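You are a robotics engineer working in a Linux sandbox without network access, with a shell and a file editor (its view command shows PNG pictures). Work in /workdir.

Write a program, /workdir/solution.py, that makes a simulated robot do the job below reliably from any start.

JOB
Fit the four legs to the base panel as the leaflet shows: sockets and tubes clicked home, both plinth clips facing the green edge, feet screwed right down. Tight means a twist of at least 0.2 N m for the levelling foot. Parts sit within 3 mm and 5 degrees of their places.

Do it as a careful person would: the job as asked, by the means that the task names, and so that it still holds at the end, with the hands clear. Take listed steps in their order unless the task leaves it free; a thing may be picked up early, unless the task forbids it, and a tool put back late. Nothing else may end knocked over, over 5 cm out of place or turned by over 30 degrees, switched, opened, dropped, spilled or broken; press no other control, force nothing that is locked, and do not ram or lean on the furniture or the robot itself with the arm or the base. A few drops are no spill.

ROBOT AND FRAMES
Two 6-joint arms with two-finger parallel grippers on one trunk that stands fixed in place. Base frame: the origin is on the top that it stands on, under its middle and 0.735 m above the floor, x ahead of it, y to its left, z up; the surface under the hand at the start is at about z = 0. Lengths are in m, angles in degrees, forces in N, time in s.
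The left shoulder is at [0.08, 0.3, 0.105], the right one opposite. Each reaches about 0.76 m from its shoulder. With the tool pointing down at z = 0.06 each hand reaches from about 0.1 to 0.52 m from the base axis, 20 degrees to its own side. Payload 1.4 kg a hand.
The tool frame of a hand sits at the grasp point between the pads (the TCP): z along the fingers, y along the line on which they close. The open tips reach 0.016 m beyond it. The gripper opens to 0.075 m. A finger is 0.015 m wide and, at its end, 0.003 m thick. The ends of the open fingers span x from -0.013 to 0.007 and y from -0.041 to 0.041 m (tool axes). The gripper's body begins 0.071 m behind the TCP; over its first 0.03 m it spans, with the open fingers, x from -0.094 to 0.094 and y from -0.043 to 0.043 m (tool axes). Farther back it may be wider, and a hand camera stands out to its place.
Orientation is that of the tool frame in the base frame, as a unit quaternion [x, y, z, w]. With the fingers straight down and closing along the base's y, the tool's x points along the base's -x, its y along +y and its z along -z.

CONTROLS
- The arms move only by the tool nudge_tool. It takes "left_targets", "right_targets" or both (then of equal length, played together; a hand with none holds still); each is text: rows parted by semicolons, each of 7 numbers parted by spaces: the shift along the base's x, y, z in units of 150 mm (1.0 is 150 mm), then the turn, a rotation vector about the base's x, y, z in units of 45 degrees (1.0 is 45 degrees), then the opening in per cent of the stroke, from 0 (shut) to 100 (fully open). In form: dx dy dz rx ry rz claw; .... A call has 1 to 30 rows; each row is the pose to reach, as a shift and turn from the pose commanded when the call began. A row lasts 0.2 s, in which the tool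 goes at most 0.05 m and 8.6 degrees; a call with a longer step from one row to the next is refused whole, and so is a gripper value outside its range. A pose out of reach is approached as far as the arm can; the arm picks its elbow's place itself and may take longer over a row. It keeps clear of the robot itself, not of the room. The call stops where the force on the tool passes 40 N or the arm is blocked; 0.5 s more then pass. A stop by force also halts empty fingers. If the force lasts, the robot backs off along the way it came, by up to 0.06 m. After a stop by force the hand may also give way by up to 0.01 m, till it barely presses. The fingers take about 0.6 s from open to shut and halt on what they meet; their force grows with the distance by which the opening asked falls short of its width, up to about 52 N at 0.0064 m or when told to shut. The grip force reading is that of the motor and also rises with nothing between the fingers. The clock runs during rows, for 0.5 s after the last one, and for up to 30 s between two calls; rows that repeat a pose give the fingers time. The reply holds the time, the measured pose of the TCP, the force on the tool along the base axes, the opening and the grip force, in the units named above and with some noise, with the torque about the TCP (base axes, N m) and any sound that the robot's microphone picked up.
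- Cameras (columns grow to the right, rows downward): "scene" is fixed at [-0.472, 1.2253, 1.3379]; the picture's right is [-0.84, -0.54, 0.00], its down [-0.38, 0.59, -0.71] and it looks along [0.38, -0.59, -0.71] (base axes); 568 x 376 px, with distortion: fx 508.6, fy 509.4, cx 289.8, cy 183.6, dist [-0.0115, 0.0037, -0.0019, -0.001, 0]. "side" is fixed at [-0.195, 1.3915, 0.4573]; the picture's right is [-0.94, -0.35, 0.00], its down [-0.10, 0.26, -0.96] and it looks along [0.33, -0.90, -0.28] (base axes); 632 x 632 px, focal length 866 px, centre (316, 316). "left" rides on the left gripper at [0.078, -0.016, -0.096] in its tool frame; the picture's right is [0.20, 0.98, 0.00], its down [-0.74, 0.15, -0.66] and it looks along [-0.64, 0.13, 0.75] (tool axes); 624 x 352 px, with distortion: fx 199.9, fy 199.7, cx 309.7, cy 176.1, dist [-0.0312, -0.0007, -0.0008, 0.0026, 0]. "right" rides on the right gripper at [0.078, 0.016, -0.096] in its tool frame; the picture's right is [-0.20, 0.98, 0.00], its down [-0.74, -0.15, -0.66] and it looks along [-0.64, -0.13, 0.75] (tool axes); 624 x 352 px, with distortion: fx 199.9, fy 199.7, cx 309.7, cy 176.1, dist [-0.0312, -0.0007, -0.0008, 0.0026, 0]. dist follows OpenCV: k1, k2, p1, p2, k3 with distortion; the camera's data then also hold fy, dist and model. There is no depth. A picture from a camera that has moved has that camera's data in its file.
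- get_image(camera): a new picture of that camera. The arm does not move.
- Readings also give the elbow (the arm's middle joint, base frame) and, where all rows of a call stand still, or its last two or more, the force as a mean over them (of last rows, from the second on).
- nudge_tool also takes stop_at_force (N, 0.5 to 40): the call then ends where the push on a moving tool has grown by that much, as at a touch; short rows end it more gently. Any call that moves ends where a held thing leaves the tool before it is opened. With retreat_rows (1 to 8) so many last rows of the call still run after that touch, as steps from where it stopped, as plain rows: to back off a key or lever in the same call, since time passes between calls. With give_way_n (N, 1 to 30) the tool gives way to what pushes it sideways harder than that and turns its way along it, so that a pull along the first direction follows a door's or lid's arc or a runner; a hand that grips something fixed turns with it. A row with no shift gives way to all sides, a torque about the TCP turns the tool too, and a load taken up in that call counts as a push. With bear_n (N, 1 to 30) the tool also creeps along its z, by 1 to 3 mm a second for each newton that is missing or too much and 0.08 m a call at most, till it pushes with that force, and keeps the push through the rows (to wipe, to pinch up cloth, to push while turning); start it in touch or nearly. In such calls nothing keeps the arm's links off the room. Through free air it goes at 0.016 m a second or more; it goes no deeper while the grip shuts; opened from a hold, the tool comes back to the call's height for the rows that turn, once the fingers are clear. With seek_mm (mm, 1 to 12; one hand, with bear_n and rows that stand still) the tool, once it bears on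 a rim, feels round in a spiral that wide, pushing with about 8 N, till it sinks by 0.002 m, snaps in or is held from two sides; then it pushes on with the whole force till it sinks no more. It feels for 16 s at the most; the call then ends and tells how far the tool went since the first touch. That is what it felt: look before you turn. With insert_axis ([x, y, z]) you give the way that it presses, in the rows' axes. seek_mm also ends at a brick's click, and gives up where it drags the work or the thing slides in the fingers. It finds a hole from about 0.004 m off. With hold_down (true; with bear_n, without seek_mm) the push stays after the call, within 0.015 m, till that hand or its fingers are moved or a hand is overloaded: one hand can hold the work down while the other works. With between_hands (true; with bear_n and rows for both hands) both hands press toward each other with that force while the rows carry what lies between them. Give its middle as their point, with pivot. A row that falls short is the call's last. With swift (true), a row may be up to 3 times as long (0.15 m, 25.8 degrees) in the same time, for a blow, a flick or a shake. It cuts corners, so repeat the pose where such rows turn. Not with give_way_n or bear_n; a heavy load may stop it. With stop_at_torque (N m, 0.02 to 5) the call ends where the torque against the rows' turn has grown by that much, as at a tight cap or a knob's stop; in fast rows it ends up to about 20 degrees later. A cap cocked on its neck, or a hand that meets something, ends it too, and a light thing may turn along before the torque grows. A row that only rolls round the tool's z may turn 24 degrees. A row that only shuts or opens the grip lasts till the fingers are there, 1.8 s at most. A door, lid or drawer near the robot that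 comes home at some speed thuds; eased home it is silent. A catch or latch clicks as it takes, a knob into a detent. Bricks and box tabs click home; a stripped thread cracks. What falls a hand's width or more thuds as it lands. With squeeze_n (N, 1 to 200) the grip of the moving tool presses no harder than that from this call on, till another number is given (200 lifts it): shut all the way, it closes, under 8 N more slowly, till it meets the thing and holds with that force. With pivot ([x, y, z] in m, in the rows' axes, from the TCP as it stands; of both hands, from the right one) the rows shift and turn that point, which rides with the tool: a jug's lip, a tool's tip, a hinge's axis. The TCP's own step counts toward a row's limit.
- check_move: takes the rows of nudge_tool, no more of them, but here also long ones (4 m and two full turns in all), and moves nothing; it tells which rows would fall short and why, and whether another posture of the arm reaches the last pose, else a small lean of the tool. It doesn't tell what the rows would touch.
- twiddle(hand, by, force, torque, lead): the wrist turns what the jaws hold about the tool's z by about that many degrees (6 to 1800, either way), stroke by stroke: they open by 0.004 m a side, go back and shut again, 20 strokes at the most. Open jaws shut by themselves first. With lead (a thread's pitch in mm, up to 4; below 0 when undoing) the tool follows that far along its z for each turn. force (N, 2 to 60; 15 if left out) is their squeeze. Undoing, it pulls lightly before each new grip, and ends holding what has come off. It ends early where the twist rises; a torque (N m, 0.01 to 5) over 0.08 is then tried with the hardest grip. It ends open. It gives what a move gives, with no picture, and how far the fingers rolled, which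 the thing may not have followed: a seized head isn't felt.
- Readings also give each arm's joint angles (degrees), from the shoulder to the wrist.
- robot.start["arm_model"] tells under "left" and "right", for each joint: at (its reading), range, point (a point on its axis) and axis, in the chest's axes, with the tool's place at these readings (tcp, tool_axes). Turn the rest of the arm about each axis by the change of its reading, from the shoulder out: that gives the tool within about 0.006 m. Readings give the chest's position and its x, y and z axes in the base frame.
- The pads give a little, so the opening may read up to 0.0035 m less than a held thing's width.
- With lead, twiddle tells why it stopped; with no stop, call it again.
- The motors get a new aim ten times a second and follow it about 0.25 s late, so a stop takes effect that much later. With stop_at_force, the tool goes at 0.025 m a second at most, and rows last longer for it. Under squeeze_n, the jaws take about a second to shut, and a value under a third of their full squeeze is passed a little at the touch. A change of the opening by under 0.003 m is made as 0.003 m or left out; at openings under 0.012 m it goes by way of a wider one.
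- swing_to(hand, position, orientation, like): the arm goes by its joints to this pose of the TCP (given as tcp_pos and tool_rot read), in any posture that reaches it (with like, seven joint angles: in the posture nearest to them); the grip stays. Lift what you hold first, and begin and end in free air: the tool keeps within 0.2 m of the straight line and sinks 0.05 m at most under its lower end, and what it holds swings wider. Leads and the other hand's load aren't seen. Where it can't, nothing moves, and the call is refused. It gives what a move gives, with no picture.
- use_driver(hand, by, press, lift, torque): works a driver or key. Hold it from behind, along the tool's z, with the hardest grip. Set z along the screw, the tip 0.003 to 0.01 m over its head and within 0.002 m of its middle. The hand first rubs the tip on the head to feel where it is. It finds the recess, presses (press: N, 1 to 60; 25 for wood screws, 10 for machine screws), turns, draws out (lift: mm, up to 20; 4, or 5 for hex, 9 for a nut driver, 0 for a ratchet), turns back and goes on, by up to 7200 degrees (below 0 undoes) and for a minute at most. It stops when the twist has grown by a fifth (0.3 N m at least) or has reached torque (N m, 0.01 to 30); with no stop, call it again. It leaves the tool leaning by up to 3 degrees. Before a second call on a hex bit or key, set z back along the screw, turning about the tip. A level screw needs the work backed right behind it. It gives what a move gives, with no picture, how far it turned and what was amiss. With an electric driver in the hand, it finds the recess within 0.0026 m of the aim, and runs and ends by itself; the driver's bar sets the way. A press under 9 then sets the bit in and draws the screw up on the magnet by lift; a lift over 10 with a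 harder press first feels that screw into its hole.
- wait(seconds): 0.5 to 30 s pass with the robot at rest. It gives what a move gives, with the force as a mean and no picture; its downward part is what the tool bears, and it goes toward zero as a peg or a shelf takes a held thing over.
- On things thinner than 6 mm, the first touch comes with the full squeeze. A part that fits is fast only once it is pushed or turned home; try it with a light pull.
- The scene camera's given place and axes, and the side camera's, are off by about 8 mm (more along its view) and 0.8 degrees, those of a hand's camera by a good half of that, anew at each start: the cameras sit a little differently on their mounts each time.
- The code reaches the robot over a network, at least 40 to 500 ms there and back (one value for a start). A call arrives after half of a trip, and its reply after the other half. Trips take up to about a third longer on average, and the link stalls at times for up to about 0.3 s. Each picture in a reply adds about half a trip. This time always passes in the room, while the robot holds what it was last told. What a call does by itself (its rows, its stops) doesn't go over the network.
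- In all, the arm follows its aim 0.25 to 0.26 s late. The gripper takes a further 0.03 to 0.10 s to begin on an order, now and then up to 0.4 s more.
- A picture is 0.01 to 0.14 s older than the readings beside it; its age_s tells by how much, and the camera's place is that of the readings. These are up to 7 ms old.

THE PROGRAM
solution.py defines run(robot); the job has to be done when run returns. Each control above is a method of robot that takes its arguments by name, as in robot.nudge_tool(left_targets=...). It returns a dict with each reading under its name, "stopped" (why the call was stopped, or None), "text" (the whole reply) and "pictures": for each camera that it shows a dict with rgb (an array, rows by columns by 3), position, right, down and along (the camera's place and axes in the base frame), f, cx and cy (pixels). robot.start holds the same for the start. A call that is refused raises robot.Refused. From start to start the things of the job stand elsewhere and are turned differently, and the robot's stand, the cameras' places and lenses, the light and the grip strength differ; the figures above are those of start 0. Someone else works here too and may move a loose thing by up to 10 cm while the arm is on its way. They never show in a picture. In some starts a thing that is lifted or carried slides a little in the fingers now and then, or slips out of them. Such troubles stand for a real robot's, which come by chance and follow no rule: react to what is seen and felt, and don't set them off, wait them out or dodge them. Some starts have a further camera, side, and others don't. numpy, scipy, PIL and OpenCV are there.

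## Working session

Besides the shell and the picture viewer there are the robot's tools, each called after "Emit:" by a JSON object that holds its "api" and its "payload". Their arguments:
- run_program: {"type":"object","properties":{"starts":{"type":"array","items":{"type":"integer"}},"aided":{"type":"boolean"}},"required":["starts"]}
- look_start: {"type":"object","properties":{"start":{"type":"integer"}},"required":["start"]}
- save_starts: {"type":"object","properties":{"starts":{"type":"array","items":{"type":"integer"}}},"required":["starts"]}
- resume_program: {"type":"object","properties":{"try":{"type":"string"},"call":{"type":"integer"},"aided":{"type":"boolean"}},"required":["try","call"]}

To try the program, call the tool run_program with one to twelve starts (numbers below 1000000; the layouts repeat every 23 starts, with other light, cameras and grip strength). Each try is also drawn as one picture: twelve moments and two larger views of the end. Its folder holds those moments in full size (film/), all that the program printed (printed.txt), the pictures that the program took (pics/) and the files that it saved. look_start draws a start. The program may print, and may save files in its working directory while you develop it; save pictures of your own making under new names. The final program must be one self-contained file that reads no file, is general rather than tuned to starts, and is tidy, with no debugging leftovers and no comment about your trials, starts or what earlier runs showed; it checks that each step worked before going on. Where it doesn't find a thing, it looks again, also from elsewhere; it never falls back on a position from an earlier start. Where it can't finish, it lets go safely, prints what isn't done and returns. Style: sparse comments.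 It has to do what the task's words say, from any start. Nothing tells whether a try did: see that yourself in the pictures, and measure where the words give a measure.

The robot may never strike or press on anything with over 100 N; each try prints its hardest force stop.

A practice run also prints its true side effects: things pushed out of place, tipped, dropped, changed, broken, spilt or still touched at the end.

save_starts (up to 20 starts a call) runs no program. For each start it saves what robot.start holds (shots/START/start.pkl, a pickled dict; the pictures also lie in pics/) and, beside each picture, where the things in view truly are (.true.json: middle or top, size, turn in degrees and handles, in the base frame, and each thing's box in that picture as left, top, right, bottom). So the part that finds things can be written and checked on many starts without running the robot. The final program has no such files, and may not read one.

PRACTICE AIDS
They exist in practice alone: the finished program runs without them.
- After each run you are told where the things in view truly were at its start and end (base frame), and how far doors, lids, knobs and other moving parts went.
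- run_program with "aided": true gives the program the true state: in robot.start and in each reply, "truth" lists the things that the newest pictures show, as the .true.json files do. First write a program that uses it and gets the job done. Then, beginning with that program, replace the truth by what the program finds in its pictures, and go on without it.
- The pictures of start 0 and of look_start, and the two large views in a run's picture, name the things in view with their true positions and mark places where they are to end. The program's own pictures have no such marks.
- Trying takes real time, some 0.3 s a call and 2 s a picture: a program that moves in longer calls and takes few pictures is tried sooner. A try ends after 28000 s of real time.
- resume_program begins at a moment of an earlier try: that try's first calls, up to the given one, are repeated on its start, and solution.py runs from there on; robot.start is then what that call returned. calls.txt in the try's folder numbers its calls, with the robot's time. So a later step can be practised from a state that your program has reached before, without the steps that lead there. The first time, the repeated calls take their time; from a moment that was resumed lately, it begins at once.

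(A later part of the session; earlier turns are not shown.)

```bash
cd /workdir/dev; cat arm.py debug.py build.py
```

```text
# Moving an arm

STIFFNESS = np.array([80, 80, 80, 10, 10, 10.0])
STROKE, MOST_OVERREACH = 0.075, 0.124
SUBSETS = [[j for j in range(6) if n >> j & 1] for n in range(1, 64)]


class Halted(Exception):
    """A step did not work out."""


class Stopped(Halted):
    """The robot cut a move short."""


class Arm(Linkage):
    def __init__(self, robot, hand, belief):
        super().__init__(hand, belief)
        self.robot, self.opening, self.squeeze, self.held, self.heard = robot, STROKE, None, None, ''
        self.q = read_joints(hand, robot.start[hand + '_joint angles'])
        self.aim, self.in_step, self.low = self.q, False, False
        self.take(robot.start)

    def take(self, reply):
        q = read_joints(self.hand, reply[self.hand + '_joint angles'])
        T = fk(self.hand, q)
        J = point_jacobian(self.hand, q, T[:3, 3])[:3]
        q = q + J.T @ np.linalg.solve(J @ J.T + 0.25 ** 2 * np.eye(3), reply[self.hand + '_tcp_pos'] - T[:3, 3])
        step = q - self.q
        self.drift = np.abs(step).max()
        self.moved(q, np.where(np.abs(step) > 2 * DEG, np.tanh((self.aim - q) / (0.1 * DEG)),
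                               np.clip(self.lean + (np.abs(step) > 0.1 * DEG) * step / (0.15 * DEG), -1, 1)))
        self.force = np.array(reply.get(self.hand + '_mean force', reply[self.hand + '_force']), float)
        self.torque = np.array(reply[self.hand + '_torque'], float)
        self.width = reply[self.hand + '_finger_gap']
        self.heard += reply['text']
        self.reply = reply

    def wait(self, seconds=0.5):
        self.take(self.robot.wait(seconds=seconds))

    def swing(self, q):
        """Go by an absolute order, which also tells exactly what the arm is aiming at."""
        T = fk(self.hand, q)
        reply = self.robot.swing_to(hand=self.hand, position=T[:3, 3].tolist(), orientation=Rot.from_matrix(T[:3, :3]).as_quat().tolist())
        self.aim, self.in_step = q, not reply['stopped']
        self.take(reply)

    def play(self, aims, openings=None, **options):
        """One row for each of these joint aims."""
        openings = [self.opening] * len(aims) if openings is None else openings
        if self.squeeze:
            options['squeeze_n'], self.squeeze = self.squeeze, None
        for i in range(0, len(aims), 30):
            T0, T = fk(self.hand, self.aim), fk(self.hand, np.array(aims[i:i + 30]))
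            rows = np.c_[(T[:, :3, 3] - T0[:3, 3]) / 0.15, Rot.from_matrix(T[:, :3, :3] @ T0[:3, :3].T).as_rotvec(degrees=True) / 45,
                         np.clip(np.array(openings[i:i + 30]) / STROKE * 100, 0, 100)]
            reply = self.robot.nudge_tool(**{self.hand + '_targets': '; '.join(' '.join('%.5f' % v for v in r) for r in rows)}, **options)
            self.aim, self.opening = aims[i + len(T) - 1], openings[i + len(T) - 1]
            self.take(reply)
            if reply['stopped'] or 'out of reach' in reply['text']:
                self.aim, self.in_step = self.q, False
                raise Stopped('the %s arm: %s' % (self.hand, reply['stopped'] or 'out of reach'))

    def rows(self, aims, speed=1.0, start=None):
        """Rows along straight joint paths through the aims."""
        rows, q = [], self.aim if start is None else start
        for goal in aims:
            T = fk(self.hand, np.linspace(q, goal, 41))
            turn = Rot.from_matrix(T[1:, :3, :3] @ np.swapaxes(T[:-1, :3, :3], 1, 2)).magnitude()
            most = max(np.linalg.norm(np.diff(T[:, :3, 3], axis=0), axis=1).max() / 0.048, turn.max() / (8.4 * DEG))
            rows += list(np.linspace(q, goal, 1 + max(1, int(np.ceil(40 * most / speed))))[1:])
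            q = goal
        return rows

    def friction(self, q):
        """How far each joint comes to rest behind its aim."""
        weight = np.abs(weight_torque(*chain(self.hand, q)))
        return (np.array([0.27, 0.25, 0.3, 0.6, 0.6, 0.6]) + np.array([0, 0.11, 0.12, 0.45, 0, 0]) * weight) * DEG

    def slack(self, share):
        """The present aim, eased so that no joint is about to slip."""
        band = share * self.friction(self.q)
        return self.q + np.clip(self.aim - self.q, -band, band)

    def lead(self, path):
        """Aims that make the joints pass along the path in spite of friction."""
        steps = np.diff([self.q, *path], axis=0)
        return [np.clip(q + self.friction(q) * np.tanh(d / (0.4 * DEG)), LOW - DEG, HIGH + DEG) for q, d in zip(path, steps)]

    def follow(self, path, speed=1.0, **options):
        rows = self.rows(self.lead(path), speed)
        self.play(rows + rows[-1:], **options)

    def grip(self, opening, squeeze=None):
        self.squeeze = squeeze
        self.play([self.aim] * 2, [opening] * 2)

    def line(self, start, end, step=0.015):
        """Joint path along the straight line between two true tool poses."""
        d = twist(inv(start) @ end)
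        n = int(np.ceil(max(np.linalg.norm(d[:3]) / step, np.linalg.norm(d[3:]) / (8 * DEG), 1)))
        return self.readings_for(np.array([start @ nudge(d * k / n) for k in range(1, n + 1)]))

    def jacobian_at(self, point):
        return point_jacobian(self.hand, self.angles(), apply(inv(self.stand()), point))

    def slide(self, goal, speed=0.4):
        path = self.line(self.pose, goal)
        if not np.isfinite(path).all():
            raise Halted('the %s arm cannot reach there' % self.hand)
        self.follow(path, speed)

    def align(self, frame, goal, tolerance, hover=None, tries=12):
        """Bring a frame of the hand to the goal, moving the few joints that do it best; gives the number of moves.

        With hover it stays that much higher, at the place from which the shoulder alone lowers it onto the goal."""
        W = adjoint(pose(goal[:3, :3].T)) / tolerance[:, None]
        for moves in range(tries):
            T = self.pose @ frame
            e, J = np.r_[goal[:3, 3] - T[:3, 3], twist(goal @ inv(T))[3:]], self.jacobian_at(T[:3, 3])
            if hover:
                slide = J[:, 1] / J[2, 1] - np.eye(6)[2]
                e, J = e - slide * e[2] + hover * np.eye(6)[2], J - np.outer(slide, J[2])
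            e, J = W @ e, W @ J
            note('  align', e, (self.aim - self.q) / DEG)
            if np.abs(e).max() < 1:
                return moves
            options = []
            for joints in SUBSETS:
                A = J[:, joints]
                d = np.linalg.solve(A.T @ A + np.eye(len(joints)) / (4 * DEG) ** 2, A.T @ e)
                options.append((((e - A @ d) ** 2).sum() + ((A * 0.17 * DEG) ** 2).sum() + ((d / (4 * DEG)) ** 2).sum(), joints, d))
            _, joints, d = min(options, key=lambda o: o[0])
            lag, band = self.aim - self.q, self.friction(self.q)
            aim = self.slack(0.4)
            aim[joints] = self.q[joints] + d + np.sign(d) * np.clip(np.sign(d) * lag[joints], band[joints], 2.2 * band[joints])
            if margin(aim) < -DEG:
                break
            self.play(self.rows([aim]) + [aim])
        return tries

    def sink(self, point, depth):
        """Lower the point with the shoulder alone."""
        aim = self.slack(0.25)
        self.play([aim])
        aim = aim.copy()
        aim[1] = self.q[1] - depth / self.jacobian_at(point)[2, 1] + self.friction(self.q)[1]
        self.play(self.rows([aim], 0.1) + [aim] * 2)

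    def pushing(self, q, point, force, torque=(0, 0, 0)):
        """The aim at which the joints, standing at q, press with this force at the point."""
        J = point_jacobian(self.hand, q + self.sag(q), apply(inv(self.stand()), point))
        return q + J.T @ np.r_[force, torque] / STIFFNESS

    def bear(self, q, point, force, speed=0.2):
        """Press down toward the joints q, but no harder than the robot allows; gives the force that was asked."""
        aim = self.pushing(q, point, -force * EZ)
        share = min(1.0, MOST_OVERREACH / max(np.linalg.norm((fk(self.hand, aim) - fk(self.hand, self.q))[:3, 3]), 1e-6))
        aim = self.q + share * (aim - self.q)
        self.play(self.rows([aim], speed) + [aim] * 2)
        return share * force

    def look(self):
        for _ in range(3):
            self.wait()
            if self.drift < 0.17 * DEG:
                break
        shot = Shot(self.robot.get_image(camera=self.hand)['pictures'][self.hand])
        shot.arm, shot.joints = self, (self.q, self.lean)
        unsure = np.sqrt(np.diag(self.belief.P)[self.slot][self.MOUNT][:3].max())
        for P in (finger_points(self.width, -1), finger_points(self.width, 1), rail_points(self.width) - [0, 0, 0.008]):
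            shot.hide(apply(inv(self.mount), P), int(2 + 2500 * unsure))
        self.blinkers = shot
        return shot

import pickle, traceback
np.set_printoptions(linewidth=250, suppress=True, precision=3)
DBG = dict(time=0.0, calls=0, pic=0, truth=[])
TRUE_NAME = {'socket': 'leg socket', 'tube': 'leg tube', 'foot': 'levelling foot', 'clip': 'plinth clip'}


def fmt(a):
    if isinstance(a, (float, np.floating)):
        return '%.4g' % a
    if isinstance(a, np.ndarray):
        big = np.nanmax(np.abs(np.where(np.isfinite(a), a, 0)), initial=0) > 1.0001
        return str(np.round(a, 1 if big else 3).tolist()).replace(',', '').replace('1000.0', '-').replace('inf', '-')
    return str(a)


def note(tag, *args):
    if tag == 'fits':
        shot, fits = args
        im = cv2.resize(shot.rgb, None, fx=1.5, fy=1.5, interpolation=cv2.INTER_CUBIC)
        edge = cv2.morphologyEx(cv2.resize(shot.hidden, im.shape[1::-1], interpolation=cv2.INTER_NEAREST), cv2.MORPH_GRADIENT, np.ones((2, 2))) > 0
        im[edge] = (70, 70, 160)
        for f in fits.values():
            if f.count:
                for u, g in zip(f.edges.uv, f.good):
                    cv2.circle(im, tuple(np.round(((u + 0.5) * 1.5 - 0.5) * 16).astype(int).tolist()), 10, ((0, 255, 0) if f.sound else (255, 255, 0)) if g else (255, 0, 0), -1, cv2.LINE_AA, 4)
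        DBG['pic'] += 1
        cv2.imwrite('v%03d.jpg' % DBG['pic'], im[:, :, ::-1], [cv2.IMWRITE_JPEG_QUALITY, 88])
        args = ['v%03d' % DBG['pic']] + ['%s%d/%.2f/%.1f%s' % (t.kind[0], f.count, f.quality, f.surprise, '' if f.sound else '!') for t, f in fits.items() if f.count]
    if tag == 'checkpoint':
        with open('state%04d.pkl' % DBG['calls'], 'wb') as f:
            f.write(freeze(args[0]))
        args = []
    if tag == 'truth':
        arm, part = args
        near = [t for t in DBG['truth'] if t['name'] == TRUE_NAME[part.kind]]
        near.sort(key=lambda t: np.linalg.norm(np.array(t['centre']) - part.pose[:3, 3]))
        args = [part.pose[:3, 3]] + [(t['centre'], t['yaw'], t['tilt']) for t in near[:1]]
    with open('notes.txt', 'a') as f:
        f.write('%.0f #%d %s %s\n' % (DBG['time'], DBG['calls'], tag, ' '.join(fmt(a) for a in args)))


def freeze(job):
    import io, pickle, zlib
    named = {id(v): k for k, v in globals().items() if isinstance(v, type) and v.__module__ == Cell.__module__}
    named[id(type(job))] = 'JOB'
    named.update({id(v): 'SHAPES[%r]' % k for k, v in SHAPES.items()})

    class P(pickle.Pickler):
        def persistent_id(self, o):
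            return 'ROBOT' if o is job.arms[0].robot else named.get(id(o))

        def reducer_override(self, o):
            if isinstance(o, Shot):
                return object.__new__, (Shot,), {k: v for k, v in vars(o).items() if k not in ('rgb', 'gray', 'slopes')}
            return (object.__new__, (type(o),), vars(o)) if id(type(o)) in named else NotImplemented
    out = io.BytesIO()
    P(out).dump((job, dict(DBG)))
    return zlib.compress(out.getvalue())


def thaw(blob, robot):
    import io, pickle, zlib

    class U(pickle.Unpickler):
        def persistent_load(self, name):
            return robot if name == 'ROBOT' else eval(name)
    job, dbg = U(io.BytesIO(zlib.decompress(blob))).load()
    DBG.update(dbg)
    return job


class Tap:
    def __init__(self, robot):
        self.robot, self.start = robot, robot.start
        self.Refused = robot.Refused

    def __getattr__(self, name):
        def call(**kw):
            r = getattr(self.robot, name)(**kw)
            DBG['calls'] += 1
            with open('replies.pkl', 'ab') as f:
                pickle.dump((DBG['calls'], name, kw, {k: ({c: {a: b for a, b in p.items() if a != 'rgb'} for c, p in v.items()} if k == 'pictures' else v) for k, v in r.items() if k != 'truth' or name == 'get_image'}), f)
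            DBG['time'] = r.get('time', DBG['time'])
            DBG['truth'] = r.get('truth') or DBG['truth']
            odd = [t for t in r['text'].split('\n') if not t.startswith(('left', 'right', 'time', 'chest', 'truth', 'stops so')) and name != 'get_image']
            if odd:
                note('said', odd)
            return r
        return call


_run, JOB = run, Job


def run(robot):
    try:
        if 'STATE' in globals():
            import base64
            tap = Tap(robot)
            job = thaw(base64.b64decode(STATE), tap)
            globals()['Job'] = lambda robot: job
            _run(tap)
        else:
            _run(Tap(robot))
    except Exception:
        note('crash', traceback.format_exc())
        print(traceback.format_exc()[-400:])
    note('end')
import sys,re
mods='kin vis shapes world find arm room cell plan job'.split()
s=''.join(open('/workdir/dev/%s.py'%m).read() for m in mods)
if 'final' in sys.argv:
    s=''.join(l for l in s.splitlines(True) if not l.strip().startswith('note('))
else:
    s+=open('/workdir/dev/debug.py').read()
    for a in sys.argv[1:]:
        if a.endswith('.pkl'):
            import base64;s+='\nSTATE=%r\n'%base64.b64encode(open(a,'rb').read());continue
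        s+='\n'+(open(a).read() if a.endswith('.py') else a)+'\n'
compile(s,'solution.py','exec')
open('/workdir/solution.py','w').write(s)
print(len(s.splitlines()),'lines')
```

Emit:
{"api": "run_program", "payload": {"starts": [3,5,7,12], "aided": true}}

```text
start 3: the program ran to its end; ended at 494 s after 301 calls; force stops 0; side effects: none; picture: runs/013_start3/film.png
truly, at the start (base frame, m): plinth clip middle [0.389, 0.453, 0.009], turned -23.0 degrees; plinth clip middle [0.529, -0.314, 0.009], turned 160.0 degrees; leg socket middle [0.141, 0.195, 0.022], turned 0.0 degrees; leg tube middle [0.218, 0.447, 0.017], turned -133.0 degrees; levelling foot middle [0.556, 0.361, 0.021], turned -87.0 degrees; leg socket middle [0.128, -0.126, 0.022], turned -27.0 degrees; leg tube middle [0.23, -0.34, 0.017], turned -93.0 degrees; levelling foot middle [0.459, -0.194, 0.021], turned 78.0 degrees; leg socket middle [0.412, 0.276, 0.028], turned -94.0 degrees; leg tube middle [0.352, 0.367, 0.017], turned 3.0 degrees; levelling foot middle [0.665, 0.381, 0.021], turned 33.0 degrees; leg socket middle [0.334, -0.21, 0.022], turned -101.0 degrees; leg tube middle [0.418, -0.301, 0.017], turned -92.0 degrees; levelling foot middle [0.542, -0.217, 0.021], turned 96.0 degrees; square cream tile middle [0.249, 0.654, 0.009], turned 0.0 degrees; long green tile middle [0.14, 0.654, 0.009], turned 0.0 degrees
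truly, at the end (base frame, m): plinth clip middle [0.389, 0.453, 0.009], turned -23.0 degrees; plinth clip middle [0.529, -0.314, 0.009], turned 160.0 degrees; leg socket middle [0.275, 0.15, 0.028], turned -21.0 degrees; leg tube middle [0.218, 0.447, 0.017], turned -133.0 degrees; levelling foot middle [0.556, 0.361, 0.021], turned -87.0 degrees; leg socket middle [0.455, -0.02, 0.028], turned -166.0 degrees; leg tube middle [0.23, -0.34, 0.017], turned -93.0 degrees; levelling foot middle [0.459, -0.194, 0.021], turned 78.0 degrees; leg socket middle [0.455, 0.15, 0.028], turned -80.0 degrees; leg tube middle [0.352, 0.367, 0.017], turned 3.0 degrees; levelling foot middle [0.665, 0.381, 0.021], turned 33.0 degrees; leg socket middle [0.275, -0.02, 0.028], turned -112.0 degrees; leg tube middle [0.351, -0.229, 0.017], turned -62.0 degrees; levelling foot middle [0.542, -0.217, 0.021], turned 96.0 degrees; socket block middle [0.366, 0.279, 0.009], turned -94.0 degrees; square cream tile middle [0.249, 0.654, 0.009], turned 0.0 degrees
Not done: gave up: None

start 5: the program ran to its end; ended at 673 s after 464 calls; force stops 0; side effects: lg tube4 is still touched; picture: runs/013_start5/film.png
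truly, at the start (base frame, m): plinth clip middle [0.444, 0.475, 0.009], turned 90.0 degrees; plinth clip middle [0.569, -0.129, 0.009], turned -6.0 degrees; leg socket middle [0.175, 0.428, 0.022], turned -154.0 degrees; leg tube middle [0.303, 0.468, 0.017], turned -30.0 degrees; levelling foot middle [0.511, 0.61, 0.021], turned 72.0 degrees; leg socket middle [0.192, -0.043, 0.028], turned -94.0 degrees; leg tube middle [0.245, -0.13, 0.017], turned -42.0 degrees; levelling foot middle [0.116, -0.149, 0.021], turned -15.0 degrees; leg socket middle [0.441, 0.373, 0.022], turned 116.0 degrees; leg tube middle [0.364, 0.595, 0.017], turned -58.0 degrees; levelling foot middle [0.235, 0.568, 0.021], turned 2.0 degrees; leg socket middle [0.284, -0.049, 0.028], turned -94.0 degrees; leg tube middle [0.413, -0.188, 0.017], turned 157.0 degrees; levelling foot middle [0.43, -0.083, 0.021], turned 147.0 degrees; face plate middle [0.44, -0.375, 0.022], turned -90.0 degrees; plate rest middle [0.36, -0.375, 0.009], turned -90.0 degrees
truly, at the end (base frame, m): plinth clip middle [0.444, 0.475, 0.009], turned 90.0 degrees; plinth clip middle [0.569, -0.129, 0.009], turned -6.0 degrees; leg socket middle [0.455, 0.25, 0.028], turned 128.0 degrees; leg tube middle [0.303, 0.468, 0.017], turned -30.0 degrees; levelling foot middle [0.511, 0.61, 0.021], turned 72.0 degrees; leg socket middle [0.275, 0.25, 0.028], turned -33.0 degrees; leg tube middle [0.455, 0.08, 0.077], turned -67.0 degrees; levelling foot middle [0.116, -0.149, 0.021], turned -15.0 degrees; leg socket middle [0.275, 0.08, 0.028], turned 53.0 degrees; leg tube middle [0.455, 0.25, 0.077], turned 116.0 degrees; levelling foot middle [0.209, 0.498, 0.021], turned 0.0 degrees; leg socket middle [0.455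, 0.08, 0.028], turned -91.0 degrees; leg tube middle [0.274, 0.08, 0.077], turned -164.0 degrees; levelling foot middle [0.43, -0.083, 0.021], turned 147.0 degrees; base panel middle [0.365, 0.165, 0.009], turned -90.0 degrees; socket block middle [0.238, -0.045, 0.009], turned -94.0 degrees
620, in serve
    self.finish(seat)
    ~~~~~~~~~~~^^^^^^
  File "solution.py", line 1587, in finish
    self.clasp(arm, part, grasp, turn)
    ~~~~~~~~~~^^^^^^^^^^^^^^^^^^^^^^^^
  File "solution.py", line 1411, in clasp
    self.drop(part)
    ~~~~~~~~~^^^^^^
  File "solution.py", line 1163, in drop
    self.parts.remove(part)
    ~~~~~~~~~~~~~~~~~^^^^^^
ValueError: list.remove(x): x not in list

start 7: the program ran to its end; ended at 816 s after 548 calls; force stops 0; side effects: none; picture: runs/013_start7/film.png
truly, at the start (base frame, m): plinth clip middle [0.444, 0.449, 0.009], turned -167.0 degrees; plinth clip middle [0.533, -0.313, 0.009], turned 99.0 degrees; leg socket middle [0.24, 0.253, 0.028], turned -83.0 degrees; leg tube middle [0.213, 0.376, 0.054], turned -62.0 degrees; levelling foot middle [0.415, 0.251, 0.021], turned -91.0 degrees; leg socket middle [0.183, -0.137, 0.022], turned -102.0 degrees; leg tube middle [0.284, -0.341, 0.017], turned 143.0 degrees; levelling foot middle [0.512, -0.155, 0.021], turned -135.0 degrees; leg socket middle [0.331, 0.264, 0.028], turned -83.0 degrees; leg tube middle [0.331, 0.461, 0.017], turned 150.0 degrees; levelling foot middle [0.131, 0.391, 0.021], turned 49.0 degrees; leg socket middle [0.334, -0.145, 0.028], turned -84.0 degrees; leg tube middle [0.26, -0.244, 0.017], turned -15.0 degrees; levelling foot middle [0.422, -0.207, 0.021], turned -84.0 degrees; socket block middle [0.285, 0.258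, 0.009], turned -83.0 degrees; socket block middle [0.289, -0.149, 0.009], turned -84.0 degrees
truly, at the end (base frame, m): plinth clip middle [0.267, -0.021, 0.059], turned -90.0 degrees; plinth clip middle [0.533, -0.313, 0.009], turned 99.0 degrees; leg socket middle [0.275, 0.149, 0.028], turned -98.0 degrees; leg tube middle [0.275, 0.149, 0.077], turned -135.0 degrees; levelling foot middle [0.415, 0.251, 0.021], turned -91.0 degrees; leg socket middle [0.455, -0.02, 0.028], turned 175.0 degrees; leg tube middle [0.275, -0.021, 0.077], turned -61.0 degrees; levelling foot middle [0.512, -0.155, 0.021], turned -135.0 degrees; leg socket middle [0.455, 0.15, 0.028], turned -90.0 degrees; leg tube middle [0.455, 0.15, 0.077], turned -155.0 degrees; levelling foot middle [0.131, 0.391, 0.021], turned 49.0 degrees; leg socket middle [0.275, -0.021, 0.028], turned -64.0 degrees; leg tube middle [0.455, -0.02, 0.077], turned -115.0 degrees; levelling foot middle [0.422, -0.207, 0.021], turned -84.0 degrees; socket block middle [0.288, -0.148, 0.009], turned -84.0 degrees; base panel middle [0.365, 0.064, 0.009], turned -90.0 degrees
Not done: gave up: None

start 12: the program ran to its end; ended at 677 s after 503 calls; force stops 0; side effects: lg tube1 is still touched; picture: runs/013_start12/film.png
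truly, at the start (base frame, m): plinth clip middle [0.539, 0.444, 0.009], turned 131.0 degrees; plinth clip middle [0.573, -0.125, 0.009], turned -12.0 degrees; leg socket middle [0.314, 0.476, 0.022], turned -175.0 degrees; leg tube middle [0.192, 0.454, 0.017], turned 51.0 degrees; levelling foot middle [0.65, 0.546, 0.021], turned 65.0 degrees; leg socket middle [0.168, -0.061, 0.028], turned -91.0 degrees; leg tube middle [0.09, -0.108, 0.017], turned 158.0 degrees; levelling foot middle [0.238, -0.161, 0.021], turned -171.0 degrees; leg socket middle [0.425, 0.374, 0.028], turned -127.0 degrees; leg tube middle [0.304, 0.595, 0.017], turned -171.0 degrees; levelling foot middle [0.475, 0.57, 0.021], turned -22.0 degrees; leg socket middle [0.395, -0.042, 0.022], turned -160.0 degrees; leg tube middle [0.387, -0.166, 0.017], turned 113.0 degrees; levelling foot middle [0.493, -0.233, 0.021], turned -49.0 degrees; face plate middle [0.44, -0.375, 0.022], turned -90.0 degrees; plate rest middle [0.36, -0.375, 0.009], turned -90.0 degrees
truly, at the end (base frame, m): plinth clip middle [0.539, 0.444, 0.009], turned 131.0 degrees; plinth clip middle [0.573, -0.125, 0.009], turned -12.0 degrees; leg socket middle [0.274, 0.25, 0.028], turned -179.0 degrees; leg tube middle [0.275, 0.25, 0.078], turned 122.0 degrees; levelling foot middle [0.65, 0.546, 0.021], turned 65.0 degrees; leg socket middle [0.454, 0.25, 0.028], turned -37.0 degrees; leg tube middle [0.275, 0.08, 0.077], turned -27.0 degrees; levelling foot middle [0.238, -0.161, 0.021], turned -171.0 degrees; leg socket middle [0.455, 0.08, 0.028], turned 174.0 degrees; leg tube middle [0.455, 0.08, 0.077], turned -135.0 degrees; levelling foot middle [0.475, 0.57, 0.021], turned -22.0 degrees; leg socket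 middle [0.275, 0.08, 0.028], turned -136.0 degrees; leg tube middle [0.455, 0.25, 0.077], turned -126.0 degrees; levelling foot middle [0.493, -0.233, 0.021], turned -49.0 degrees; base panel middle [0.364, 0.165, 0.009], turned -90.0 degrees; socket block middle [0.388, 0.4, 0.009], turned -127.0 degrees
620, in serve
    self.finish(seat)
    ~~~~~~~~~~~^^^^^^
  File "solution.py", line 1587, in finish
    self.clasp(arm, part, grasp, turn)
    ~~~~~~~~~~^^^^^^^^^^^^^^^^^^^^^^^^
  File "solution.py", line 1411, in clasp
    self.drop(part)
    ~~~~~~~~~^^^^^^
  File "solution.py", line 1163, in drop
    self.parts.remove(part)
    ~~~~~~~~~~~~~~~~~^^^^^^
ValueError: list.remove(x): x not in list
```

```bash
cd /workdir/dev; cat kin.py shapes.py world.py
```

```text
import cv2
import numpy as np
from scipy.optimize import linear_sum_assignment
from scipy.spatial.transform import Rotation as Rot

DEG = np.pi / 180
EX, EY, EZ = np.eye(3)


# Geometry

def spin(axis, a):
    R = np.zeros(np.shape(a) + (3, 3))
    i, j = (axis + 1) % 3, (axis + 2) % 3
    R[..., axis, axis] = 1
    R[..., i, i] = R[..., j, j] = np.cos(a)
    R[..., j, i], R[..., i, j] = np.sin(a), -np.sin(a)
    return R


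def rx(a):
    return spin(0, a)


def ry(a):
    return spin(1, a)


def rz(a):
    return spin(2, a)


def pose(R, p=(0, 0, 0)):
    T = np.zeros(np.broadcast_shapes(np.shape(R)[:-2], np.shape(p)[:-1]) + (4, 4))
    T[..., :3, :3], T[..., :3, 3], T[..., 3, 3] = R, p, 1
    return T


def shift(p):
    return pose(np.eye(3), p)


def inv(T):
    return np.linalg.inv(T)


def apply(T, P):
    if T.ndim == 2:
        return P @ T[:3, :3].T + T[:3, 3]
    return P @ np.swapaxes(T[..., :3, :3], -1, -2) + T[..., None, :3, 3]


def unit(v):
    return v / np.maximum(np.linalg.norm(v, axis=-1, keepdims=True), 1e-12)


def nudge(d):
    """The pose for a small shift d[:3] and turn d[3:]."""
    return pose(cv2.Rodrigues(np.array(d[3:], float))[0], d[:3])


def twist(T):
    return np.r_[T[:3, 3], Rot.from_matrix(T[:3, :3]).as_rotvec()]


def adjoint(T):
    x, y, z = T[:3, 3]
    A = np.zeros((6, 6))
    A[:3, :3] = A[3:, 3:] = T[:3, :3]
    A[:3, 3:] = np.array([[0, -z, y], [z, 0, -x], [-y, x, 0]]) @ T[:3, :3]
    return A


def ring(n):
    a = (np.arange(n) + 0.5) * 2 * np.pi / n
    return np.stack([np.cos(a), np.sin(a), np.zeros(n)], 1)


def wrap(a):
    return (a + np.pi) % (2 * np.pi) - np.pi


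# Arm kinematics: yaw, shoulder, elbow, wrist pitch, wrist side, roll

UPPER, FORE, FORE_SET, WRIST = 0.264, 0.25224, 13.76 * DEG, 0.074
TCP_IN_WRIST = np.array([0.044, 0.0, 0.1663])
SIGN = {'left': -1.0, 'right': 1.0}
LOW = np.array([-145, -88, 24, -88, -88, -118]) * DEG
HIGH = np.array([145, 118, 175, 88, 88, 118]) * DEG


def arm_base(hand):
    return np.array([0.06, -0.3 * SIGN[hand], 0.105])


def chain(hand, q):
    """Tool pose, and a point and the axis of each joint."""
    q0, q1, q2, q3, q4, q5 = np.moveaxis(q, -1, 0)
    R1 = rz(q0)
    s = arm_base(hand) + 0.02 * R1[..., 0]
    e = s + UPPER * (R1 @ ry(q1))[..., 2]
    w = e + FORE * (R1 @ ry(q1 + q2 - FORE_SET))[..., 2]
    R4 = R1 @ ry(q1 + q2 + q3)
    c = w + WRIST * R4[..., 2]
    R = R4 @ rx(q4) @ rz(q5)
    y = R1[..., 1]
    return (pose(R, c + R @ TCP_IN_WRIST), np.stack([0 * s + arm_base(hand), s, e, w, c, c], -2),
            np.stack([R1[..., 2], y, y, y, R4[..., 0], R[..., 2]], -2))


def fk(hand, q):
    return chain(hand, q)[0]


def ik(hand, T):
    """Joint angles for tool poses; NaN where out of reach."""
    R = T[..., :3, :3]
    c = T[..., :3, 3] - R @ TCP_IN_WRIST - arm_base(hand)
    q0 = np.arctan2(c[..., 1], c[..., 0])
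    M = rz(-q0) @ R
    pitch = np.arctan2(M[..., 0, 2], M[..., 2, 2]) % (2 * np.pi)
    r = np.hypot(c[..., 0], c[..., 1]) - 0.02 - WRIST * np.sin(pitch)
    z = c[..., 2] - WRIST * np.cos(pitch)
    k = (r * r + z * z - UPPER ** 2 - FORE ** 2) / (2 * UPPER * FORE)
    bend = np.arccos(np.where(np.abs(k) <= 1, k, np.nan))
    q1 = np.arctan2(r, z) - np.arctan2(FORE * np.sin(bend), UPPER + FORE * np.cos(bend))
    q2 = bend + FORE_SET
    return np.stack([q0, q1, q2, pitch - q1 - q2, -np.arcsin(np.clip(M[..., 1, 2], -1, 1)), np.arctan2(M[..., 1, 0], M[..., 1, 1])], -1)


def margin(q):
    return np.nan_to_num(np.minimum(q - LOW, HIGH - q).min(-1), nan=-1.0)


def point_jacobian(hand, q, p):
    """How the point p of the hand shifts, and how the hand turns, with each joint."""
    _, at, axes = chain(hand, q)
    return np.r_[np.cross(axes, p - at).T, axes.T]


def read_joints(hand, a):
    s = SIGN[hand]
    return np.array([s * a[0], a[1], a[3], a[4], s * (a[5] - 90), s * a[6]]) * DEG


def tool_rot(azimuth, tilt):
    """Fingers down, leaning by tilt so that they point toward azimuth; the camera is behind them."""
    return rz(azimuth) @ ry(np.pi - tilt)


def weight_torque(T, at, axes):
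    spots = [(1.2, at[..., 1:3, :].mean(-2), 2), (0.9, at[..., 2:4, :].mean(-2), 3), (0.45, at[..., 3:5, :].mean(-2), 4),
             (0.35, at[..., 4, :], 5), (0.6, (T @ [-0.035, 0, -0.11, 1])[..., :3], 6)]
    torque = np.zeros(at.shape[:-1])
    for mass, p, n in spots:
        arm = p[..., None, :] - at
        torque[..., :n] += 9.81 * mass * (axes[..., 1] * arm[..., 0] - axes[..., 0] * arm[..., 1])[..., :n]
    return torque


def camera_mount(hand):
    s = SIGN[hand]
    along, right = unit(np.array([-0.6423, -0.133 * s, 0.7549])), np.array([-0.2028 * s, 0.9792, 0])
    right = unit(right - along * (along @ right))
    return pose(np.array([right, np.cross(along, right), along]).T, [0.0788, 0.0156 * s, -0.0961])


FINGER = [(0.016, -0.010, 0.005, 0.003), (0.008, -0.016, 0.006, 0.0045), (0.0, -0.023, 0.006, 0.006), (-0.012, -0.032, 0.006, 0.009),
          (-0.024, -0.043, 0.007, 0.015), (-0.036, -0.055, 0.007, 0.02), (-0.046, -0.09, 0.007, 0.024), (-0.06, -0.094, 0.007, 0.028)]


def finger_points(opening, side):
    """Points on one finger; FINGER lists slices as (z, x from, x to, thickness)."""
    return np.array([[x, side * (opening / 2 + y), z] for z, x0, x1, thick in FINGER
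                     for x in np.linspace(x0, x1, 2 + int((x1 - x0) / 0.02)) for y in (0, thick)])


def rail_points(opening):
    w = max(0.045, opening / 2 + 0.028)
    return np.array([[x, y, z] for x in (-0.094, -0.06, -0.025, 0.008) for y in np.linspace(-w, w, 5) for z in (-0.056, -0.08)])


def hand_balls(hand, opening):
    """Balls (x, y, z, radius) in the tool frame that stand for the hand."""
    s = SIGN[hand]
    skin = np.vstack([finger_points(opening, -1), finger_points(opening, 1), rail_points(opening)])
    return np.vstack([np.c_[skin, np.zeros(len(skin))], [[-0.044, 0, z, 0.033] for z in (-0.1, -0.13, -0.16)],
                      [[-0.078, 0, -0.092, 0.024], [0.081, 0.016 * s, -0.104, 0.022], [0.05, 0.012 * s, -0.11, 0.008], [0.02, 0.008 * s, -0.113, 0.008]]])


class Panel(Shape):
    """Origin in the middle of the top face; the green edge is at -x."""
    holes = np.array([[x, y, 0] for x in (-0.09, 0.09) for y in (-0.085, 0.085)])
    bias = 0.0

    def __init__(self):
        green, back, side = -0.126, 0.14, 0.132
        super().__init__(boxes=[([-back, -side, -0.018], [back, side, 0])])
        c = ring(20)
        parts = [stroke([green, -side, 0], [green, side, 0], 70, EX), stroke([back, -side, 0], [back, side, 0], 60, -EX)]
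        parts += [stroke([green, s * side, 0], [back, s * side, 0], 60, -s * EY) for s in (-1, 1)]
        parts += [(h + 0.0077 * c, np.cross(EZ, c), c) for h in self.holes]
        self.lines = [np.vstack(v).astype(float) for v in zip(*parts)]

    def edges(self, eye, step):
        return self.lines


class Clip(Shape):
    """Origin in the middle of the ring; the plate faces +x. Its top face is the bright one."""
    bias, contrast = 0.0, 0.05

    def __init__(self, bore=0.0175, rim=0.021, neck=0.007, inner=0.032, outer=0.035, wing=0.023, top=0.009):
        super().__init__([(rim, -top, top)], [([rim - 0.002, -neck, -top], [inner, neck, top]), ([inner, -wing, -top], [outer, wing, top])])
        c = ring(32)
        k = c[(c[:, 0] < 0) | (np.abs(c[:, 1]) * rim > neck + 0.003)]
        parts = [(bore * c + top * EZ, np.cross(EZ, c), c), (rim * k + top * EZ, np.cross(EZ, k), -k),
                 stroke([outer, -wing, top], [outer, wing, top], 14, -EX)]
        for s in (-1, 1):
            parts += [stroke([inner, s * (neck + 0.001), top], [inner, s * wing, top], 5, EX),
                      stroke([rim, s * neck, top], [inner, s * neck, top], 4, -s * EY)]
        self.lines = [np.vstack(v).astype(float) for v in zip(*parts)]

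    def edges(self, eye, step):
        return self.lines


SHAPES = {'panel': Panel(), 'clip': Clip(),
          'socket': Shape([(0.007, -0.022, -0.010), (0.029, -0.010, -0.0055), (0.0215, -0.0055, 0.022)]),
          'tube': Shape([(0.017, -0.0535, 0.02), (0.0151, 0.02, 0.0535)]),
          'foot': Shape([(0.0205, -0.021, 0.009), (0.0287, 0.009, 0.021)])}


# What is known of the arms and the parts

class Belief:
    """One covariance over the errors of both arms' geometry and of the places of all things."""
    size = 80 + 6 * 40

    def __init__(self):
        self.P = np.zeros((self.size, self.size))
        self.members = []

    def join(self, member, sigma):
        taken = np.zeros(self.size + 1, bool)
        for m in self.members:
            taken[m.slot] = True
        start = next(i for i in range(self.size) if not taken[i:i + len(sigma)].any())
        member.slot, member.belief = slice(start, start + len(sigma)), self
        self.members.append(member)
        self.reset(member.slot, sigma)

    def reset(self, slot, sigma):
        self.P[slot], self.P[:, slot] = 0, 0
        self.P[slot, slot] = np.diag(np.square(sigma))

    def learn(self, A, H, g):
        """Take in a measurement of A @ error, with information matrix H and gradient g."""
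        PA = self.P @ A.T
        M = np.linalg.inv(np.eye(len(H)) + H @ A @ PA)
        self.P -= PA @ M @ H @ PA.T
        self.P = (self.P + self.P.T) / 2
        step = PA @ M @ g
        for m in self.members:
            m.correct(step[m.slot])


def spread(xy, z, tilt, yaw):
    return np.array([xy, xy, z, tilt * DEG, tilt * DEG, yaw * DEG])


class Thing:
    """A part, placed in the frame of its parent: the room (None), another thing or a hand."""

    def __init__(self, kind, T, parent=None):
        self.kind, self.shape, self.T, self.parent, self.below = kind, SHAPES[kind], T, parent, []

    @property
    def pose(self):
        return self.T if self.parent is None else self.parent.pose @ self.T

    def correct(self, d):
        if d.any():
            self.T = pose(nudge(d)[:3, :3] @ self.T[:3, :3], self.T[:3, 3] + d[:3])

    def jacobian(self):
        J = np.zeros((6, Belief.size)) if self.parent is None else self.parent.jacobian()
        J[:, self.slot] = adjoint((np.eye(4) if self.parent is None else self.parent.pose) @ shift(self.T[:3, 3]))
        return J

    def unrest(self):
        """How far a part that lies loose may be from its guessed pose."""
        return spread(0.003, 0.0004, 1.5 if 0.1 < abs(self.T[2, 2]) < 0.98 else 0.3, 5)

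    def loosen(self, sigma):
        self.belief.P[self.slot, self.slot] += np.diag(np.square(sigma))

    def attach(self, parent):
        """From now on the thing moves with this parent."""
        before, T = self.jacobian(), self.pose
        self.parent, self.T = parent, T if parent is None else inv(parent.pose) @ T
        after = self.jacobian()
        own = after[:, self.slot].copy()
        after[:, self.slot] = 0
        A, P = np.linalg.solve(own, before - after), self.belief.P
        rows = A @ P
        P[self.slot], P[:, self.slot] = rows, rows.T
        P[self.slot, self.slot] = rows @ A.T

    def bind(self, rows, misses, sigmas):
        """Take it as measured that rows @ (shift and turn in the parent's frame) = misses."""
        A = np.zeros((len(rows), Belief.size))
        A[:, self.slot] = rows
        H = np.diag(np.array(sigmas) ** -2.0)
        self.belief.learn(A, H, H @ misses)


class Linkage:
    """Where a hand and its camera truly are, given the joint readings."""
    OFFSET, LASH, FLEX, JITTER, BASE, MOUNT = (slice(a, b) for a, b in ((0, 6), (6, 12), (12, 18), (18, 24), (24, 30), (30, 36)))
    JITTER_SIGMA = np.array([0.06, 0.05, 0.05, 0.1, 0.08, 0.08]) * DEG

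    def __init__(self, hand, belief):
        self.hand = hand
        self.x = np.r_[np.zeros(6), np.array([-0.14, -0.04, -0.02, -0.02, -0.08, -0.05, 0, 0.04, 0.05, 0.45, 0.45, 0]) * DEG,
                       np.zeros(18)]
        self.doubt = np.r_[np.array([0.8, 0.8, 0.8, 2.2, 1.6, 3, *[0.05] * 6, 0, 0.03, 0.03, 0.25, 0.25, 0]) * DEG,
                           self.JITTER_SIGMA, spread(0.006, 0.003, 0.8, 0), spread(0.003, 0.003, 0.3, 0.3)]
        belief.join(self, self.doubt)
        self.q, self.lean, self.load = np.zeros(6), np.zeros(6), np.zeros(6)

    def correct(self, d):
        self.x += d

    def moved(self, q, lean):
        self.q, self.lean = q, lean
        self.x[self.JITTER] = 0
        self.belief.reset(slice(self.slot.start + self.JITTER.start, self.slot.start + self.JITTER.stop), self.JITTER_SIGMA)

    def stand(self):
        b = shift(arm_base(self.hand))
        return b @ nudge(self.x[self.BASE]) @ inv(b)

    def sag(self, q):
        return self.x[self.OFFSET] + self.x[self.FLEX] * weight_torque(*chain(self.hand, q))

    def angles(self):
        return self.q + self.sag(self.q) + self.x[self.LASH] * self.lean + self.x[self.JITTER] + self.x[self.FLEX] * self.load

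    @property
    def pose(self):
        return self.stand() @ fk(self.hand, self.angles())

    @property
    def mount(self):
        return camera_mount(self.hand) @ nudge(self.x[self.MOUNT])

    @property
    def camera(self):
        return self.pose @ self.mount

    def readings_for(self, T):
        """The joint readings at which the tool truly is at T."""
        q = ik(self.hand, inv(self.stand()) @ T)
        return q - self.sag(q - self.x[self.OFFSET])

    def frames(self, q):
        """The true tool pose and joint places for the readings q."""
        T, at, _ = chain(self.hand, q + self.sag(q))
        return self.stand() @ T, apply(self.stand(), at)

    def jacobian(self, camera=False):
        T, at, axes = chain(self.hand, self.angles())
        turn = adjoint(self.stand()) @ np.r_[np.cross(at, axes).T, axes.T]
        J = np.zeros((6, Belief.size))
        J[:, self.slot] = np.c_[turn, turn * self.lean, turn * (weight_torque(T, at, axes) + self.load), turn,
                                adjoint(shift(arm_base(self.hand))), adjoint(self.camera) * camera]
        return J


def covariance_root(S):
    w, V = np.linalg.eigh(S)
    return V * np.sqrt(np.maximum(w, 0))


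class Fit:
    """The best match of a thing's outline in one picture, within what is known of its place."""

    def __init__(self, shot, link, thing, others, rng):
        self.quality, self.count, self.sound = 0.0, 0, False
        C = inv(link.camera)
        X = C @ thing.pose
        rest = [(o.shape, C @ o.pose) for o in others]
        e = outline(shot, thing.shape, X, rest)
        if len(e.Q) < 12:
            return
        self.A = adjoint(C) @ (thing.jacobian() - link.jacobian(camera=True))
        S = self.A @ link.belief.P @ self.A.T
        L = covariance_root(S)
        z = np.zeros(6)
        if ((e.J @ L) ** 2).sum(1).mean() > 1.3 ** 2:
            z = L @ search([e.group(L, 70, thing.shape.contrast)], rng)[0]
        for reach, scale in ((3.0, 1.5), (2.5, 1.0), (2.0, 0.7), (2.0, 0.6)):
            e = outline(shot, thing.shape, nudge(z) @ X, rest)
            if len(e.Q) < 12:
                return
            off, rise = e.find(reach)
            off += thing.shape.bias
            w = np.minimum(rise / 0.12, 1) ** 2 / (1 + (off / scale) ** 2) ** 2
            w /= 0.3 ** 2 * (1 + w.sum() / 30)
            J = np.c_[e.J, np.ones(len(w))]
            H, g = J.T @ (J * w[:, None]), J.T @ (w * off)
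            H[6, 6] += 1 / 0.15 ** 2
            self.H = H[:6, :6] - np.outer(H[:6, 6], H[:6, 6]) / H[6, 6]
            self.g = g[:6] - H[:6, 6] * g[6] / H[6, 6] + self.H @ z
            pull = np.linalg.solve(np.eye(6) + self.H @ S, self.g)
            last, z = z, S @ pull
        good = (rise > 0.04) & (np.abs(off - e.J @ (z - last)) < 0.8)
        self.edges, self.good, self.count, self.quality, self.surprise = e, good, len(good), good.mean(), np.sqrt(max(pull @ z, 0))
        self.sound = self.count > (30 if thing.kind == 'panel' else 15) and self.quality > 0.6 and self.surprise < 5
```

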